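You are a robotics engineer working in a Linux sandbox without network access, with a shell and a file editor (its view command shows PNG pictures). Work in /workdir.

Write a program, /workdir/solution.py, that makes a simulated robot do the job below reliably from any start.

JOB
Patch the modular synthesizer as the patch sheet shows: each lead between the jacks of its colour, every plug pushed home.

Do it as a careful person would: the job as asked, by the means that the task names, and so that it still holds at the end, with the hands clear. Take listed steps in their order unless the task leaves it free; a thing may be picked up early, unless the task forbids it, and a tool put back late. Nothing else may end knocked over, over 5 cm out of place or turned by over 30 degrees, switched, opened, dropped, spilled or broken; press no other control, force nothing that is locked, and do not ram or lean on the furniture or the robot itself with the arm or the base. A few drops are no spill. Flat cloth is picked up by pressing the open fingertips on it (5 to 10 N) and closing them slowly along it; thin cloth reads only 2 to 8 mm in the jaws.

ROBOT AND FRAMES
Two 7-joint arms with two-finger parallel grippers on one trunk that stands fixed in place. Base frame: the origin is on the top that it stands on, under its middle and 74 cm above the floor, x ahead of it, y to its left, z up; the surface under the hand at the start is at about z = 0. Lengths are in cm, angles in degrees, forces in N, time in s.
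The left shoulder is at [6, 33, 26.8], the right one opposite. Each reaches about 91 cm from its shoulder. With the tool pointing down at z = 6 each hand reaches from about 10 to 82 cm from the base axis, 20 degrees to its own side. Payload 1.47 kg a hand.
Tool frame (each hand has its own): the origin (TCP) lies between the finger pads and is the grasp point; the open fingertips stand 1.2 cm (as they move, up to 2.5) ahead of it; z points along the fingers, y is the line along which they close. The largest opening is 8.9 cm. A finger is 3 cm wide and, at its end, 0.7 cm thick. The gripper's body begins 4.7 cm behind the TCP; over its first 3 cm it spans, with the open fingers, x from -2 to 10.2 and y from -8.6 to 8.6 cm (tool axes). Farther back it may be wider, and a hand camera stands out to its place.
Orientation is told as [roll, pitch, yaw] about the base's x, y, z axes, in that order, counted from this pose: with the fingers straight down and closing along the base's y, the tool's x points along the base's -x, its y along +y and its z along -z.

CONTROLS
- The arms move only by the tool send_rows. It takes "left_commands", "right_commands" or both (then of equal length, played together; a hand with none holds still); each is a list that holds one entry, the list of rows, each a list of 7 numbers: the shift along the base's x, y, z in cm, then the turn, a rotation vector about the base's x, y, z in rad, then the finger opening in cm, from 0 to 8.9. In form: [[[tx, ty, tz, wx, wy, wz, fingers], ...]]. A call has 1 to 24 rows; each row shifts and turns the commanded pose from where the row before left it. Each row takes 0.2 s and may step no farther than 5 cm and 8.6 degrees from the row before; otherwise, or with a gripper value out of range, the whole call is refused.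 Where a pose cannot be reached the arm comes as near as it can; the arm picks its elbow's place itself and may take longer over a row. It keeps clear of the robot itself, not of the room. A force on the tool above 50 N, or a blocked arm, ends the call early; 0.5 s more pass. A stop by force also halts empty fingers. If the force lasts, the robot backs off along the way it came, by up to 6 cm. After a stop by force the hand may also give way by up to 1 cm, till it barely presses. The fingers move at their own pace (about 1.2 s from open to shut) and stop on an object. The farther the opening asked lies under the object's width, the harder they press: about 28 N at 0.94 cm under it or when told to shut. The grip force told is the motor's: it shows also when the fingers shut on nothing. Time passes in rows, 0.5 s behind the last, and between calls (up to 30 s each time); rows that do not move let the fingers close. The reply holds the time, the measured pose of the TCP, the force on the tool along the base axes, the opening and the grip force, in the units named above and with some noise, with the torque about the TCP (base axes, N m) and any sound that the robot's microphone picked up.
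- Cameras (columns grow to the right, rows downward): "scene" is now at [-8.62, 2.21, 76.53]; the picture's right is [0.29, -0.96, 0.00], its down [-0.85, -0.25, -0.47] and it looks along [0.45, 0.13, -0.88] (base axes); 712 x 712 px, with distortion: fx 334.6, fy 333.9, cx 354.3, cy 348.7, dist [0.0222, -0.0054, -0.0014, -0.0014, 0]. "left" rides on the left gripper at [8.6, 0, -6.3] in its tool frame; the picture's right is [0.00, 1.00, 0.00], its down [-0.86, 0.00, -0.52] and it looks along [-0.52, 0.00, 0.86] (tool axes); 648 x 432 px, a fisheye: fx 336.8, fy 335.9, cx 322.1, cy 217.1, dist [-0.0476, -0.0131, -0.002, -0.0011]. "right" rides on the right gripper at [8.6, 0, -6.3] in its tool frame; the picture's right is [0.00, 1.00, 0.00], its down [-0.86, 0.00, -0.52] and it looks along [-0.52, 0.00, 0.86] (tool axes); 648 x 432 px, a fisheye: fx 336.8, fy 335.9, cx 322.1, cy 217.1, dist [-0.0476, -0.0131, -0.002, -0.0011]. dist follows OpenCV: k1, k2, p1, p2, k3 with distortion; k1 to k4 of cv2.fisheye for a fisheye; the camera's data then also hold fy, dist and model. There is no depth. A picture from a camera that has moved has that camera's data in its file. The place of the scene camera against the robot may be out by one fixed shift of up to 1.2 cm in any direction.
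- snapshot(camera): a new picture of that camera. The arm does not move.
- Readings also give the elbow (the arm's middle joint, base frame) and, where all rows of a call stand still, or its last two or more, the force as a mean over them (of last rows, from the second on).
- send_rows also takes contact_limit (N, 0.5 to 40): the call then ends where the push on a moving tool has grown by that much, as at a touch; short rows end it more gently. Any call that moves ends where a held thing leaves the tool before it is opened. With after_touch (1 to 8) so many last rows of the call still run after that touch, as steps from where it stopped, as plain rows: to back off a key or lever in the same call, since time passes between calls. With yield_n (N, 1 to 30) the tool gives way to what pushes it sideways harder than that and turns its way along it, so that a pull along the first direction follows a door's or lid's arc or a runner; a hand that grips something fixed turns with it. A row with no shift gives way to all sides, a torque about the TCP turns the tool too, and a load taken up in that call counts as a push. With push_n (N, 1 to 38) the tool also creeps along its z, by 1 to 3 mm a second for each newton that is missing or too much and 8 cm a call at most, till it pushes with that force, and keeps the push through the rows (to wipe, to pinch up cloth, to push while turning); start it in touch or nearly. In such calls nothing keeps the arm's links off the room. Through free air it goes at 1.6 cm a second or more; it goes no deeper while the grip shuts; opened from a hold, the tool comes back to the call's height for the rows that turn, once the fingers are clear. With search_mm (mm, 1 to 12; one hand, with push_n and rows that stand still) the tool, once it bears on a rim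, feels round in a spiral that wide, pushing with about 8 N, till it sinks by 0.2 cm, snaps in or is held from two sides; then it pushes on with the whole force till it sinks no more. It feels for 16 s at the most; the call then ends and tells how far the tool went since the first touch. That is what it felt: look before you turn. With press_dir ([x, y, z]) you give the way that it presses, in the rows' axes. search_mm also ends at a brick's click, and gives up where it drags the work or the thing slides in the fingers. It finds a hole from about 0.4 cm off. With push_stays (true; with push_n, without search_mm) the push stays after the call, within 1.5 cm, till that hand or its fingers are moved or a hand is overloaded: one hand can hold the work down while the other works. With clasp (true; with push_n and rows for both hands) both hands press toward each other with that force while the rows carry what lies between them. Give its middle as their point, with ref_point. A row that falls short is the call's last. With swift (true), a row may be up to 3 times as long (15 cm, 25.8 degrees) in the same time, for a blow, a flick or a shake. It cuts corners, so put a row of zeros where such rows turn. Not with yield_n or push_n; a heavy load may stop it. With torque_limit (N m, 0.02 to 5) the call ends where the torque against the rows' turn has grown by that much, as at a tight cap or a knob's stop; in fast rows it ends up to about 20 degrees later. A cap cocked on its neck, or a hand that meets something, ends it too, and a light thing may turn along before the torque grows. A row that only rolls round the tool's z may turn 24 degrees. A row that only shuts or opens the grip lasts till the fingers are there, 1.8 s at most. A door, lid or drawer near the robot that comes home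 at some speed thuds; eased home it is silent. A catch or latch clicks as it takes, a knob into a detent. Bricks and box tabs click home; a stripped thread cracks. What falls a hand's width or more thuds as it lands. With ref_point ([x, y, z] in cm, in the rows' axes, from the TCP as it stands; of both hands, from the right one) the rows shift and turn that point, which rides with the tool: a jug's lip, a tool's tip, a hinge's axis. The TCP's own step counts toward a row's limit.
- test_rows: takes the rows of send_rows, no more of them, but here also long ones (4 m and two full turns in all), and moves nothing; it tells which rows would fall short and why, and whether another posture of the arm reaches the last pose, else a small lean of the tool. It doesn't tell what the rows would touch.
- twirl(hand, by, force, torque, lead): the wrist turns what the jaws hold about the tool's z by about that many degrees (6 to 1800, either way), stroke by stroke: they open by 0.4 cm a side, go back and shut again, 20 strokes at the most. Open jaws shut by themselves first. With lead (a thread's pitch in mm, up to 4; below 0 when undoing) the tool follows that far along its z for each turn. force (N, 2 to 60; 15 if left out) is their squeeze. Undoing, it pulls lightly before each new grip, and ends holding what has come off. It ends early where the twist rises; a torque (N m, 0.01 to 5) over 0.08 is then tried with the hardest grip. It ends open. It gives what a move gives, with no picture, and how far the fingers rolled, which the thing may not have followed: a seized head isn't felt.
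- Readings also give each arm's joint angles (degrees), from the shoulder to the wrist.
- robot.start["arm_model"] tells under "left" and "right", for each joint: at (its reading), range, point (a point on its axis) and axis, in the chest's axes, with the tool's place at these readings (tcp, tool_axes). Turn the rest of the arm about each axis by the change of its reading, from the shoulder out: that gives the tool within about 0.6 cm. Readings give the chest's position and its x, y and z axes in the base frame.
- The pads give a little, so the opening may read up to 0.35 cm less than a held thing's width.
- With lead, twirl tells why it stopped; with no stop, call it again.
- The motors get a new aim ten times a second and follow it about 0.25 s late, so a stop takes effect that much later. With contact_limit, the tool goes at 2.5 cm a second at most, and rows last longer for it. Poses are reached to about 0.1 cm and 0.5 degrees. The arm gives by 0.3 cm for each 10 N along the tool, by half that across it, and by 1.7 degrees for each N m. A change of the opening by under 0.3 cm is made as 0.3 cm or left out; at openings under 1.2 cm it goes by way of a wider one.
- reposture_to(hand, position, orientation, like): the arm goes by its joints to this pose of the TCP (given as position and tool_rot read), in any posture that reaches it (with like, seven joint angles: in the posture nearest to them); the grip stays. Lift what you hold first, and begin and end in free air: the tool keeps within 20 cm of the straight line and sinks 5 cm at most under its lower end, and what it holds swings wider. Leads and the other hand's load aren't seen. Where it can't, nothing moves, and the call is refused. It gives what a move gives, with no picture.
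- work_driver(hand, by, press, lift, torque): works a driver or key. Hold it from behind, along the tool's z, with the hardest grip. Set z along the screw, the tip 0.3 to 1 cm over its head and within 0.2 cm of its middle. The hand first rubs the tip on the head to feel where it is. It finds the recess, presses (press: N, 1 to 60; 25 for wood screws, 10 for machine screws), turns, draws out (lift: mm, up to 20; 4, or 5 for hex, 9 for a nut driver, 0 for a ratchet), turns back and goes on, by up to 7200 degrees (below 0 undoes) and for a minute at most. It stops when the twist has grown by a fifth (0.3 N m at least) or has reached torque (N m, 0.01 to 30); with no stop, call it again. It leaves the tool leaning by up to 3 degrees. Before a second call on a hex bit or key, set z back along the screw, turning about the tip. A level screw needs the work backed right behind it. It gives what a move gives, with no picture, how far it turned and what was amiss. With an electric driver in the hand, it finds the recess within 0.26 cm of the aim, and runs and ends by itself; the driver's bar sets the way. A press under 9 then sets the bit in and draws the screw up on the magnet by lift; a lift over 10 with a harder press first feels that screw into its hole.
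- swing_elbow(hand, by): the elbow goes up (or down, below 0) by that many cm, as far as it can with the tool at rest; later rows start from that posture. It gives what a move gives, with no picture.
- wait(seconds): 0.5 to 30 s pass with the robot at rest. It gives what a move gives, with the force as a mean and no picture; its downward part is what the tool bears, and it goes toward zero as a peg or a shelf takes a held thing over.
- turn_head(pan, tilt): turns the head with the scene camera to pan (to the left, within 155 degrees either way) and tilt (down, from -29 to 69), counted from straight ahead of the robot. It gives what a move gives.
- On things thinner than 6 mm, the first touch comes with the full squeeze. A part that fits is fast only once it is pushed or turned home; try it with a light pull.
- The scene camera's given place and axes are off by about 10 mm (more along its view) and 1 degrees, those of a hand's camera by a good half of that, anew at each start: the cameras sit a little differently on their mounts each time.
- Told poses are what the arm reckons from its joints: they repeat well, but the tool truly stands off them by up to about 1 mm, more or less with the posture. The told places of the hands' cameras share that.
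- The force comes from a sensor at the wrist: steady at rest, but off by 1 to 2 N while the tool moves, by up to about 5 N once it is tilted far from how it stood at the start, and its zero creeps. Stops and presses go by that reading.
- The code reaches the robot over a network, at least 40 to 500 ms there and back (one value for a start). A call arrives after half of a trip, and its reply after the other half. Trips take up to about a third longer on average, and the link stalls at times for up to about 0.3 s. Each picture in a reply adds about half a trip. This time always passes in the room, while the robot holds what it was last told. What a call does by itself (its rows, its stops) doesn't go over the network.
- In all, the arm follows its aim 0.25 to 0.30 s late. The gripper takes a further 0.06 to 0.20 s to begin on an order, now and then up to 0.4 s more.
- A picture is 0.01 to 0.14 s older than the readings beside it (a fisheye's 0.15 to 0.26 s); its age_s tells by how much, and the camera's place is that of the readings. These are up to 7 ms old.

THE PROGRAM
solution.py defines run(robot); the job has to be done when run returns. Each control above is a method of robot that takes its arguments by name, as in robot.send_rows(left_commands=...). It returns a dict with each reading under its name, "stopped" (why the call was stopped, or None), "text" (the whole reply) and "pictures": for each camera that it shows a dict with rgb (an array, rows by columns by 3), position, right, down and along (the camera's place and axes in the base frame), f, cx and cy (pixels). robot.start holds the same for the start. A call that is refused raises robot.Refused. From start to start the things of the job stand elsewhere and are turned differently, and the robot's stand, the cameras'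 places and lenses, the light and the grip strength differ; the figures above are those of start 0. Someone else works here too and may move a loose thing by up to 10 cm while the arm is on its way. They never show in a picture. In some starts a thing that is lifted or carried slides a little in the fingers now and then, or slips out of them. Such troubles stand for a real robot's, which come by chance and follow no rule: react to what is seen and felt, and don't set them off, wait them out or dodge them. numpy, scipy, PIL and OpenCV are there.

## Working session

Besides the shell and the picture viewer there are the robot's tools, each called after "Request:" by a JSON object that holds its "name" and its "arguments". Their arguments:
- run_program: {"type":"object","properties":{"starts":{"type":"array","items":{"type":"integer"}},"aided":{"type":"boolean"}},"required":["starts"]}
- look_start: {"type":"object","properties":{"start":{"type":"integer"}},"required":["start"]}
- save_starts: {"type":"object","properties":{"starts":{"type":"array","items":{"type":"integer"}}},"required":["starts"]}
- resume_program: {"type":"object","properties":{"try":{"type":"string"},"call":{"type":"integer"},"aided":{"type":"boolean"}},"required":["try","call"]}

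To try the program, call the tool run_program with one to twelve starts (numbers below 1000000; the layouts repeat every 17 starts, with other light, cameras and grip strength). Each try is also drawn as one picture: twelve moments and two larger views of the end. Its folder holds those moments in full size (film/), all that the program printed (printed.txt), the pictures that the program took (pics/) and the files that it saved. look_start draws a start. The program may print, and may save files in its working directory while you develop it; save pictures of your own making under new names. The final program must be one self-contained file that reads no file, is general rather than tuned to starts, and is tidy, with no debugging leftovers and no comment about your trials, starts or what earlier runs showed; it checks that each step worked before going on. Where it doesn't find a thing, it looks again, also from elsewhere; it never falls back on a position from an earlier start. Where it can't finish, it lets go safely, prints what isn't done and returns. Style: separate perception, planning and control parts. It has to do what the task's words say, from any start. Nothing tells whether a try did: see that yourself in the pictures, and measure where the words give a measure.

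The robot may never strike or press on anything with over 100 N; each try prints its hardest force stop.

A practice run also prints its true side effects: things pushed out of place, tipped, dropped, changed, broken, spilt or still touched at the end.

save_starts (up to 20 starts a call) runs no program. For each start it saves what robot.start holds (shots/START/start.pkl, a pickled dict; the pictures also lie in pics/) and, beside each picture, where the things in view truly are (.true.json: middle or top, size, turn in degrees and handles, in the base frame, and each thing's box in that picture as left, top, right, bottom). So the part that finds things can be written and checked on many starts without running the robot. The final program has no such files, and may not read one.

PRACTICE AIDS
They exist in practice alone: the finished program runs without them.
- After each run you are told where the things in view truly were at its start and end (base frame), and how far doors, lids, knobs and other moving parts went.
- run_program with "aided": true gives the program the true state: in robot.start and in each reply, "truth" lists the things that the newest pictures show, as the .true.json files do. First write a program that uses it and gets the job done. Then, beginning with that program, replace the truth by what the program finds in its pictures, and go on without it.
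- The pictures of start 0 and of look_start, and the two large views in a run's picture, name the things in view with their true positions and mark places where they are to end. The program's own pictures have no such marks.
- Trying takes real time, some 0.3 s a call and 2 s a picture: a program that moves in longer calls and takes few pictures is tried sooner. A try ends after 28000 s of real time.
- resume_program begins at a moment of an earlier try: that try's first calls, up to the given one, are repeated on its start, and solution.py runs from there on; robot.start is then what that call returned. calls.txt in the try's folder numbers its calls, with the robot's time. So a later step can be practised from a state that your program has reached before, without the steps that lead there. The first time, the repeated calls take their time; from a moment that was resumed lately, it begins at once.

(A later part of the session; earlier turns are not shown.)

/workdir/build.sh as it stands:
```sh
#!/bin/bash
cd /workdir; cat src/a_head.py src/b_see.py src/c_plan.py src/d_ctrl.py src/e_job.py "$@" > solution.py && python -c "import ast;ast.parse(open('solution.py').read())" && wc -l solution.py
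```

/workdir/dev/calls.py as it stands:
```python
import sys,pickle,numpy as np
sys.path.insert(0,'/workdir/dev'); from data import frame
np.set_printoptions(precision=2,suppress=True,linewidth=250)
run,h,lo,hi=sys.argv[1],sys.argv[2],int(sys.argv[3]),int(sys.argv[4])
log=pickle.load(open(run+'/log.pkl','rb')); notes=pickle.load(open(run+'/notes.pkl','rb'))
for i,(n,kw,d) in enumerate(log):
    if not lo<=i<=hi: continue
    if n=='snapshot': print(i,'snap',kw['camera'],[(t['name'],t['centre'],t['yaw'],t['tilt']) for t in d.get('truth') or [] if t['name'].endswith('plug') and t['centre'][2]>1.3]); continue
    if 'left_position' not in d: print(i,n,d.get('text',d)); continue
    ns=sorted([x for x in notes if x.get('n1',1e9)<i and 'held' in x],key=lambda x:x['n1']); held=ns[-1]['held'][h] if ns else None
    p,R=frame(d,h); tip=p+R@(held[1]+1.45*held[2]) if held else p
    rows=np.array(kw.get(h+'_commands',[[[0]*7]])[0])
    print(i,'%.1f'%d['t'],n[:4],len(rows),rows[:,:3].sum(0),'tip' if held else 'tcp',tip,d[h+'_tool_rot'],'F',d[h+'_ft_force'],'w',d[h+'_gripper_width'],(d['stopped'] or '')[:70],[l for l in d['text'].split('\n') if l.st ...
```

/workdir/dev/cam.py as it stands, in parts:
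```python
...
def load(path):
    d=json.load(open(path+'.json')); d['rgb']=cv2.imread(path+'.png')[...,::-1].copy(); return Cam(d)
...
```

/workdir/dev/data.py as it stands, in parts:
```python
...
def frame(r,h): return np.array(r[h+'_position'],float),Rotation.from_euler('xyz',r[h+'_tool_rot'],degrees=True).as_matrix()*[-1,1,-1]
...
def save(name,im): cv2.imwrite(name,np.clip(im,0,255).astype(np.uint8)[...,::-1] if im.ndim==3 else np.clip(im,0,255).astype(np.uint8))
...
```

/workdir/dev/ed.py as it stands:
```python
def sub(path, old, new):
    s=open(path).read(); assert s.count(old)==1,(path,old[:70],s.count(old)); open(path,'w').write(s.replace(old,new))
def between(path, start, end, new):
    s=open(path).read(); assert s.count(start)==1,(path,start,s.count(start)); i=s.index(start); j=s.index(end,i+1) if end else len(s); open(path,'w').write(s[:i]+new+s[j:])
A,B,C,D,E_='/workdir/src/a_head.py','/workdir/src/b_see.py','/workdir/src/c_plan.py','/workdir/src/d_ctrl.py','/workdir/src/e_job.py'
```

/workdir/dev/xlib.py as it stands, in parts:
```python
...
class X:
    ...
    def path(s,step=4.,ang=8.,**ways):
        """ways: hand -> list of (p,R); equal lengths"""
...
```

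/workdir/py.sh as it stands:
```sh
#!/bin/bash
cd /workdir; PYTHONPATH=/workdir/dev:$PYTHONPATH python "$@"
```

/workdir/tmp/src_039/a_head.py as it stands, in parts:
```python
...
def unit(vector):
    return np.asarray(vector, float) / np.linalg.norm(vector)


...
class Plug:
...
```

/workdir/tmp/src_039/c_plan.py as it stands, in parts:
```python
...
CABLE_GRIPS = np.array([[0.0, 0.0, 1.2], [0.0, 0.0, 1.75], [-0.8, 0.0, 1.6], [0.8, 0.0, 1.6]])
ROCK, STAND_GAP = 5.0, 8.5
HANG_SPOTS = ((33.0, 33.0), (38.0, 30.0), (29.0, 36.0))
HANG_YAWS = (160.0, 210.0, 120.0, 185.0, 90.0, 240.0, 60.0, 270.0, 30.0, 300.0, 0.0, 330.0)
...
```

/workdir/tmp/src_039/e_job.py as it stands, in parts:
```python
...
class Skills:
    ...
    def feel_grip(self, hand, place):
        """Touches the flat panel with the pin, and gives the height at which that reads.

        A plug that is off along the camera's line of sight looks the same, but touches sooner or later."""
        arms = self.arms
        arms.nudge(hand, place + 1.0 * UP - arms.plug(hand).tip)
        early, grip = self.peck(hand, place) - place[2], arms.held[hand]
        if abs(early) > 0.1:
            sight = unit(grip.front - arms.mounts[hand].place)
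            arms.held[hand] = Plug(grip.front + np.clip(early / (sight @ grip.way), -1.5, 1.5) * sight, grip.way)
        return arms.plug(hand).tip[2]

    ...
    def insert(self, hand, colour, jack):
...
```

```bash
cd /workdir; cat dev/state.py | head -60; cat dev/data.py | head -50; sed -n 1,5p runs/039_start129/calls.txt; sed -n 150,200p runs/039_start129/calls.txt | cut -c1-120; ./py.sh dev/calls.py runs/039_start129 right 165 193 | cut -c1-180
```

```text
"""Restores a Job at a call of a logged run, for offline planning."""
import sys,pickle,numpy as np; sys.path.insert(0,'/workdir/dev')
from data import *
np.set_printoptions(precision=1,suppress=True,linewidth=220)
def restore(M,run,call):
    log=pickle.load(open(run+'/log.pkl','rb')); notes=pickle.load(open(run+'/notes.pkl','rb'))
    class R: start=log[0][2]
    job=M.Job(R); a=job.arms; a.readings=[d for k,kw,d in log[:call+1] if 'left_position' in d][-1]
    done=[n for n in notes if n.get('n1',1e9)<=call]; last=max([n for n in done if 'held' in n],key=lambda n:(n['n1'],-n['n0']))
    for nm,kw,d in log[:call+1]:
        for h in M.HANDS:
            if h+'_commands' in kw and nm=='send_rows': a.opening[h]=kw[h+'_commands'][0][-1][6]
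    for h in M.HANDS:
        a.mounts[h]=M.Mount(*last['mounts'][h][1:]); g=last['held'][h]; a.held[h]=g and M.Plug(*g[1:]); a.yaw[h]=a.reading(h,'tool_rot')[2]
    for n in notes:
        if n['name']=='insert' and 'error' not in n and n['n1']-2<=call: job.scout.seated[n['args'][3]]=n['args'][2]
        if n['name']=='unplug' and n['n1']<=call and 'error' not in n: job.scout.seated.pop(n['args'][3],None)
    job.scout.place_synth(M.Panel(*[n for n in done if n['name']=='place_synth'][-1]['args'][1][1:]))
    job.planner.room.put_sheet(M.Sheet(*[n for n in done if n['name']=='find_sheet' and n.get('out')][-1]['out'][1:])); job.patch=PATCH
    return job,log,notes
def errors(run,text):
    notes=pickle.load(open(run+'/notes.pkl','rb')); out=[]; 
    for n in notes:
        if text in n.get('error',''): out.append(n)
    return out
def why(M,pl,state,ways,margin=0.0):
    poses=M.sampled({h:state[h].pose for h in ways},ways,3.0); joints={h:state[h].joints for h in M.HANDS}
    needed=np.minimum(pl.clearances(state,joints,ways)-0.3,margin); N=len(next(iter(poses.values())))
    for row in range(1,N):
        for h in ways:
            j=pl.models[h].reach(poses[h][row],joints[h])
            if j is None: return 'ik %s row %d/%d %s %s'%(h,row,N,poses[h][row],joints[h])
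            joints[h]=j
        c=pl.clearances(state,joints,ways)
        if np.any(c<needed):
            i=np.argmin(c-needed); n=len(state[h].shape); return 'clear row %d/%d idx %d (tool %d) %.1f %s %s'%(row,N,i,n,c[i],poses[h][row],joints[h])
    return 'ok'
import pickle, glob, cv2, numpy as np, importlib.util, sys, os
from scipy.spatial.transform import Rotation
def build(parts=('a_head','b_see','c_plan','d_ctrl','e_job')):
    src=''.join(open(f'/workdir/src/{p}.py').read() for p in parts if os.path.exists(f'/workdir/src/{p}.py'))
    f='/workdir/tmp/built_%d.py'%os.getpid(); open(f,'w').write(src)
    spec=importlib.util.spec_from_file_location('built',f); M=importlib.util.module_from_spec(spec); sys.modules['built']=M; spec.loader.exec_module(M); os.replace(f,'/workdir/tmp/built.py'); return M
def load_log(run):
    log=pickle.load(open(run+'/log.pkl','rb')); files=sorted(glob.glob(run+'/pics/*.png'),key=lambda f:int(f.split('/')[-1].split('_')[0]))
    q={c:[f for f in files if f.endswith(c+'.png')] for c in('left','right','scene')}
    for n,kw,d in log:
        for c,p in d.get('pictures',{}).items():
            p['file']=q[c].pop(0); p['rgb']=cv2.imread(p['file'])[...,::-1].copy()
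    return log
def frame(r,h): return np.array(r[h+'_position'],float),Rotation.from_euler('xyz',r[h+'_tool_rot'],degrees=True).as_matrix()*[-1,1,-1]
def views(M,run):
    log=load_log(run); st=log[0][2]; now=st; out=[]
    mounts={h:M.Mount.told(st['pictures'][h],*frame(st,h)) for h in M.HANDS}
    for n,kw,d in log[1:]:
        if 'left_position' in d: now=d
        if n=='snapshot':
            c=kw['camera']; p=d['pictures'][c]
            v=M.View(p,np.ones(3)) if c=='scene' else M.View(p,np.ones(3),mounts[c],frame(now,c))
            v.cam=c; v.file=p['file']; v.truth=d.get('truth'); v.now=now; v.pic=p; out.append(v)
    return out,mounts,log
def save(name,im): cv2.imwrite(name,np.clip(im,0,255).astype(np.uint8)[...,::-1] if im.ndim==3 else np.clip(im,0,255).astype(np.uint8))
def cal_views(M,run):
    """Views with the program's own calibration applied; .n is the call's number."""
    V,mounts,log=views(M,run); notes=pickle.load(open(run+'/notes.pkl','rb'))
    last=[n for n in notes if 'mounts' in n]; last=max(last,key=lambda n:n['n1'])
    idx=[i for i,(n,kw,d) in enumerate(log) if n=='snapshot']
    for v,i in zip(V,idx):
        v.n=i
        if v.cam!='scene': v.remount(M.Mount(*last['mounts'][v.cam][1:])); v.rgb*=np.float32(last['gains'][v.cam])
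    return {v.n:v for v in V},notes,log
def resumed_views(M,run,base):
    """Views of a resumed experiment, with the base run's calibration."""
    log=pickle.load(open(run+'/log.pkl','rb')); notes=pickle.load(open(base+'/notes.pkl','rb'))
    last=max([n for n in notes if 'mounts' in n],key=lambda n:n['n1']); files=sorted(glob.glob(run+'/pics/*.png'),key=lambda f:int(f.split('/')[-1].split('_')[0]))
    out=[]; now=None
    for n,kw,d in log[1:]:
        if 'left_position' in d: now=d
        if n=='snapshot': out.append((kw['camera'],d,now))
    V=[]
    for (c,d,now),f in zip(out,files[-len(out):]):
        p=d['pictures'][c]; p['rgb']=cv2.imread(f)[...,::-1].copy()
        v=M.View(p,np.ones(3)) if c=='scene' else M.View(p,last['gains'][c],M.Mount(*last['mounts'][c][1:]),frame(now,c)); v.file=f; v.truth=d.get('truth'); V.append(v)
    panel=M.Panel(*[n for n in notes if n['name']=='place_synth'][-1]['args'][1][1:])
    return V,panel
PATCH={'red':[(0,0),(2,1)],'yellow':[(0,1),(3,0)],'green':[(2,0),(4,0)],'blue':[(3,1),(5,0)],'purple':[(4,1),(5,1)]}
def draw_cables(M,V,panel,cables,name):
1 1.7 s reposture_to
2 4.4 s send_rows
3 5.8 s wait
4 6.1 s snapshot
5 10.1 s send_rows
150 318.4 s send_rows
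151 318.8 s snapshot
152 321.3 s send_rows
153 321.7 s snapshot
154 324.0 s send_rows
155 324.4 s snapshot
156 328.0 s send_rows
157 329.7 s send_rows
158 334.3 s send_rows
159 334.7 s snapshot
160 337.5 s send_rows
161 338.9 s send_rows
162 341.3 s send_rows
163 342.6 s send_rows
164 344.0 s send_rows
165 346.3 s send_rows
166 347.6 s send_rows
167 349.0 s send_rows
168 351.5 s send_rows
169 352.9 s send_rows
170 354.2 s send_rows
171 356.5 s send_rows
172 357.8 s send_rows
173 359.1 s send_rows
174 361.5 s send_rows
175 362.8 s send_rows
176 364.1 s send_rows
177 366.4 s send_rows
178 367.7 s send_rows
179 369.1 s send_rows
180 371.5 s send_rows
181 372.8 s send_rows
182 374.2 s send_rows
183 377.1 s send_rows
184 378.5 s send_rows
185 379.9 s send_rows
186 381.2 s send_rows
187 382.5 s send_rows
188 384.0 s send_rows
189 385.4 s send_rows
190 386.7 s send_rows
191 388.4 s send_rows
192 393.4 s send_rows
193 395.0 s send_rows
194 395.4 s snapshot
195 398.0 s send_rows
196 399.4 s send_rows
197 401.6 s send_rows
198 403.0 s send_rows
199 404.4 s send_rows
200 406.6 s send_rows
165 346.3 send 10 [ 0.   0.  -1.5] tip [31.29 27.61  5.41] [0.2, -33.9, 165.1] F [-0.4, -0.3, 1.2] w 1.08 stopped in row 7 (right hand): the force on the tool changed by as muc 
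166 347.6 send 2 [0.  0.  0.5] tip [30.54 27.81  5.65] [0.1, -33.8, 165.1] F [-0.1, -0.2, 0.2] w 1.08  
167 349.0 send 2 [ 0.19 -0.01 -0.02] tip [30.81 27.81  5.66] [0.1, -33.8, 165.1] F [-0.1, -0.2, 0.2] w 1.08  
168 351.5 send 10 [ 0.   0.  -1.5] tip [30.78 27.81  5.16] [0.2, -33.9, 165.1] F [-0.4, -0.3, 1.5] w 1.08 stopped in row 8 (right hand): the force on the tool changed by as muc 
169 352.9 send 2 [0.  0.  0.5] tip [30.78 27.78  5.71] [0.2, -33.8, 165.1] F [-0.3, -0.1, 0.2] w 1.08  
170 354.2 send 2 [-0.39  0.1  -0.08] tip [30.34 27.92  5.6 ] [0.2, -33.8, 165.1] F [0.0, -0.3, 0.3] w 1.08  
171 356.5 send 10 [ 0.   0.  -1.5] tip [30.34 27.91  5.16] [0.2, -33.9, 165.1] F [-0.6, -0.7, 1.4] w 1.08 stopped in row 7 (right hand): the force on the tool changed by as muc 
172 357.8 send 2 [0.  0.  0.5] tip [30.36 27.91  5.69] [0.1, -33.8, 165.1] F [-0.1, -0.2, 0.3] w 1.08  
173 359.1 send 2 [ 0.53 -0.16 -0.06] tip [30.88 27.8   5.56] [0.1, -33.8, 165.1] F [-0.3, -0.2, 0.5] w 1.08  
174 361.5 send 10 [ 0.   0.  -1.5] tip [30.89 27.81  5.18] [0.0, -34.1, 165.2] F [-0.3, -0.3, 1.4] w 1.08 stopped in row 7 (right hand): the force on the tool changed by as muc 
175 362.8 send 2 [0.  0.  0.5] tip [30.87 27.78  5.69] [0.0, -34.0, 165.2] F [-0.2, -0.2, 0.3] w 1.08  
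176 364.1 send 2 [-0.64  0.15 -0.06] tip [30.24 27.93  5.59] [0.0, -34.1, 165.2] F [0.0, -0.2, 0.3] w 1.08  
177 366.4 send 10 [ 0.   0.  -1.5] tip [30.26 27.93  5.19] [0.0, -34.1, 165.2] F [-0.1, 0.0, 0.5] w 1.08 stopped in row 7 (right hand): the force on the tool changed by as muc 
178 367.7 send 2 [0.  0.  0.5] tip [30.27 27.91  5.69] [0.0, -34.1, 165.2] F [0.0, -0.1, 0.5] w 1.08  
179 369.1 send 2 [ 0.78 -0.2  -0.06] tip [31.03 27.69  5.6 ] [0.0, -34.0, 165.2] F [-0.3, -0.1, 0.6] w 1.08  
180 371.5 send 10 [ 0.   0.  -1.5] tip [31.04 27.71  5.18] [0.0, -34.1, 165.2] F [-0.4, -0.1, 1.6] w 1.08 stopped in row 7 (right hand): the force on the tool changed by as muc 
181 372.8 send 2 [0.  0.  0.5] tip [31.06 27.67  5.69] [0.0, -34.0, 165.2] F [-0.2, -0.1, 0.2] w 1.08  
182 374.2 send 2 [-0.99  0.3  -0.06] tip [29.96 28.    5.62] [0.0, -34.1, 165.2] F [-0.2, -0.1, 0.4] w 1.08  
183 377.1 send 10 [ 0.   0.  -1.5] tip [29.95 28.12  4.49] [-0.3, -34.3, 165.4] F [-0.1, 1.4, 0.8] w 1.08 stopped in row 10 (right hand): the force on the tool changed by as mu 
184 378.5 send 2 [ 0.    0.   -0.45] tip [29.93 28.09  4.57] [0.0, -34.1, 165.3] F [-1.1, 0.0, 3.4] w 1.08  
185 379.9 send 2 [-0.02 -0.03 -0.45] tip [29.98 28.12  4.4 ] [0.0, -34.2, 165.3] F [-1.6, -1.9, 6.6] w 1.08  
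186 381.2 send 2 [-0.03 -0.07 -0.45] tip [29.95 28.13  4.27] [-0.3, -34.4, 165.4] F [-1.5, -1.3, 11.2] w 1.08  
187 382.5 send 2 [-0.03 -0.05 -0.3 ] tip [29.98 28.18  4.21] [-0.4, -34.4, 165.5] F [-1.8, -2.2, 14.5] w 1.12  
188 384.0 send 2 [-0.03 -0.07 -0.21] tip [29.98 28.17  4.18] [-0.7, -34.5, 165.6] F [-1.6, -1.0, 15.5] w 1.12  
189 385.4 send 2 [-0.03 -0.05 -0.21] tip [29.96 28.13  3.73] [-0.7, -34.3, 165.5] F [-0.8, 0.6, 12.7] w 1.08  ['heard: snap']
190 386.7 send 2 [0.  0.  0.3] tip [29.96 28.13  3.73] [-0.7, -34.3, 165.5] F [-0.5, 2.5, 8.9] w 1.08  
191 388.4 send 1 [0. 0. 0.] tip [29.96 28.13  3.73] [-0.7, -34.3, 165.5] F [0.0, 0.1, 0.7] w 2.2  
192 393.4 send 19 [  1.75 -51.85  23.12] tip [ 33.49 -24.45  25.61] [0.6, -14.7, 134.8] F [-0.1, 0.1, 0.6] w 2.2  
193 395.0 send 1 [0 0 0] tcp [ 33.9  -24.77  31.26] [0.7, -14.7, 134.8] F [-0.1, 0.1, 0.6] w 2.2  
```

```bash
cd /workdir; cat > tmp/feel.py <<'EOF'
import sys,glob,pickle,numpy as np
from data import frame
np.set_printoptions(precision=2,suppress=True,linewidth=250)
R=[]
for run in sys.argv[1:]:
    log=pickle.load(open(run+'/log.pkl','rb')); notes=pickle.load(open(run+'/notes.pkl','rb'))
    cal={n['args'][1]:[m for m in notes if m['name']=='place_synth' and m['n1']<=n['n1']][-1]['args'][1][1][2] for n in notes if n['name']=='calibrate'}
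    for n in notes:
        if n['name']=='enter' and 'error' not in n:
            h,place=n['args'][1:3]
            pk=[m for m in notes if m['name']=='peck' and m['n0']>=n['n0'] and m['n1']<=n['n1']]
            ph=[m for m in notes if m['name']=='push_home' and m['n0']==n['n1']][0]
            g0=pk[0]['held'][h]; g1=n['held'][h]
            d=log[n['n1']][2]; p,A=frame(d,h); yaw=np.radians(d[h+'_tool_rot'][2]); u=np.array([np.cos(yaw),np.sin(yaw),0])
            t0=p+A@(g0[1]+1.4*g0[2]); t1=p+A@(g1[1]+1.4*g1[2])
            picked=[m for m in notes if m['name']=='close_on' and m['n1']<=n['n0'] and m['args'][1]==h][-1]; way=picked['args'][3][2]
            R.append((int(run.split('start')[1]),n['n0'],h=='left',abs(way[2])>0.9,place[2],cal[h],pk[0]['out'],(t0-place)@u,(t1-place)@u,len(pk)-1))
R=np.array(R,float); np.save('/workdir/tmp/feel.npy',R)
print('start call left hang placez calz touch off0 off1 pecks')
print(R[(np.abs(R[:,7]-R[:,8])>0.01)|(R[:,9]>1)])
print('placez',R[:,4].mean(),R[:,4].std(),'calz',R[:,5].mean(),R[:,5].std(),'touch',R[:,6].mean(),R[:,6].std(), 'early',(R[:,6]-R[:,4]).mean(),(R[:,6]-R[:,4]).std())
for hang in (0,1):
    r=R[R[:,3]==hang]
    print('hang',hang,'off0 sd',r[:,7].mean(),r[:,7].std(),'off1',r[:,8].mean(),r[:,8].std())
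    X=np.c_[r[:,4]-5.3,r[:,6]-5.3,np.ones(len(r))]; c=np.linalg.lstsq(X,r[:,7],rcond=None)[0]; print(c,(r[:,7]-X@c).std())
EOF
./py.sh tmp/feel.py runs/038_start* runs/039_start*
```

```text
start call left hang placez calz touch off0 off1 pecks
[[106.   289.     1.     1.     5.25   5.24   5.21   0.22   0.22   3.  ]
 [108.    48.     0.     0.     5.31   5.29   5.25   0.2    0.2    3.  ]
 [108.   182.     1.     0.     5.22   5.22   5.2    0.14   0.14   3.  ]
 [115.   154.     0.     1.     5.38   5.36   5.25   0.17  -0.27   2.  ]
 [115.   286.     1.     1.     5.14   5.24   5.27  -0.1    0.37   9.  ]
 [ 86.    65.     1.     1.     5.16   5.18   5.16  -0.23  -0.23   2.  ]
 [ 90.   104.     0.     0.     5.16   5.23   5.27  -0.08   0.23   3.  ]
 [ 90.   166.     0.     1.     5.25   5.23   5.2   -0.25  -0.25   2.  ]
 [ 98.   252.     0.     1.     5.17   5.14   5.17  -0.48  -0.48   8.  ]
 [ 98.   350.     1.     0.     5.15   5.17   5.15   0.21   0.21   3.  ]
 [119.   282.     1.     1.     5.21   5.26   5.33  -0.13   0.19   3.  ]
 [122.   285.     1.     1.     5.31   5.31   5.46  -0.04   0.36   5.  ]
 [125.    64.     1.     1.     5.22   5.25   5.28  -0.17  -0.17   2.  ]
 [126.   170.     1.     0.     5.26   5.18   5.17   0.17   0.17   3.  ]
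 [129.   159.     0.     1.     5.23   5.28   5.46  -0.14   0.66   7.  ]
 [130.   106.     0.     0.     5.15   5.25   5.28  -0.16   0.2    3.  ]
 [130.   303.     1.     1.     5.19   5.19   5.19   0.16   0.16   3.  ]
 [131.   282.     1.     1.     5.14   5.19   5.25  -0.13   0.21   3.  ]
 [134.   157.     0.     1.     5.3    5.26   5.2    0.15  -0.12   1.  ]]
placez 5.251716354740425 0.05992414823830184 calz 5.255625031623252 0.06008135606346712 touch 5.251256568763917 0.06197113331265516 early -0.0004597859765079167 0.04593349670088836
hang 0 off0 sd 0.007631844983171584 0.051195761693882166 off1 0.013168042873788999 0.05488949709852063
[ 0.38 -0.21  0.02] 0.0489149707747044
hang 1 off0 sd -0.0047559999967914405 0.08144332447695096 off1 0.008623203304477616 0.1134003303596551
[ 0.7  -0.65 -0.  ] 0.07418743305628686
```

```bash
cd /workdir; cat > tmp/edit_feel.py <<'EOF'
import sys; sys.path.insert(0,'/workdir/dev')
from ed import *
sub(E_,'''        if abs(early) > 0.1:
            sight = unit(grip.front - arms.mounts[hand].place)
            arms.held[hand] = Plug(grip.front + np.clip(early / (sight @ grip.way), -1.5, 1.5) * sight, grip.way)
''','''        early -= np.clip(early, -TOUCH_SCATTER, TOUCH_SCATTER)
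        sight = unit(grip.front - arms.mounts[hand].place)
        arms.held[hand] = Plug(grip.front + np.clip(early / (sight @ grip.way), -1.5, 1.5) * sight, grip.way)
''')
sub(C,"ROCK, STAND_GAP = 5.0, 8.5\n","ROCK, STAND_GAP, TOUCH_SCATTER = 5.0, 8.5, 0.13\n")
EOF
python tmp/edit_feel.py; ./build.sh dev/hook.py dev/faults2.py
```

```text
2090 solution.py
```

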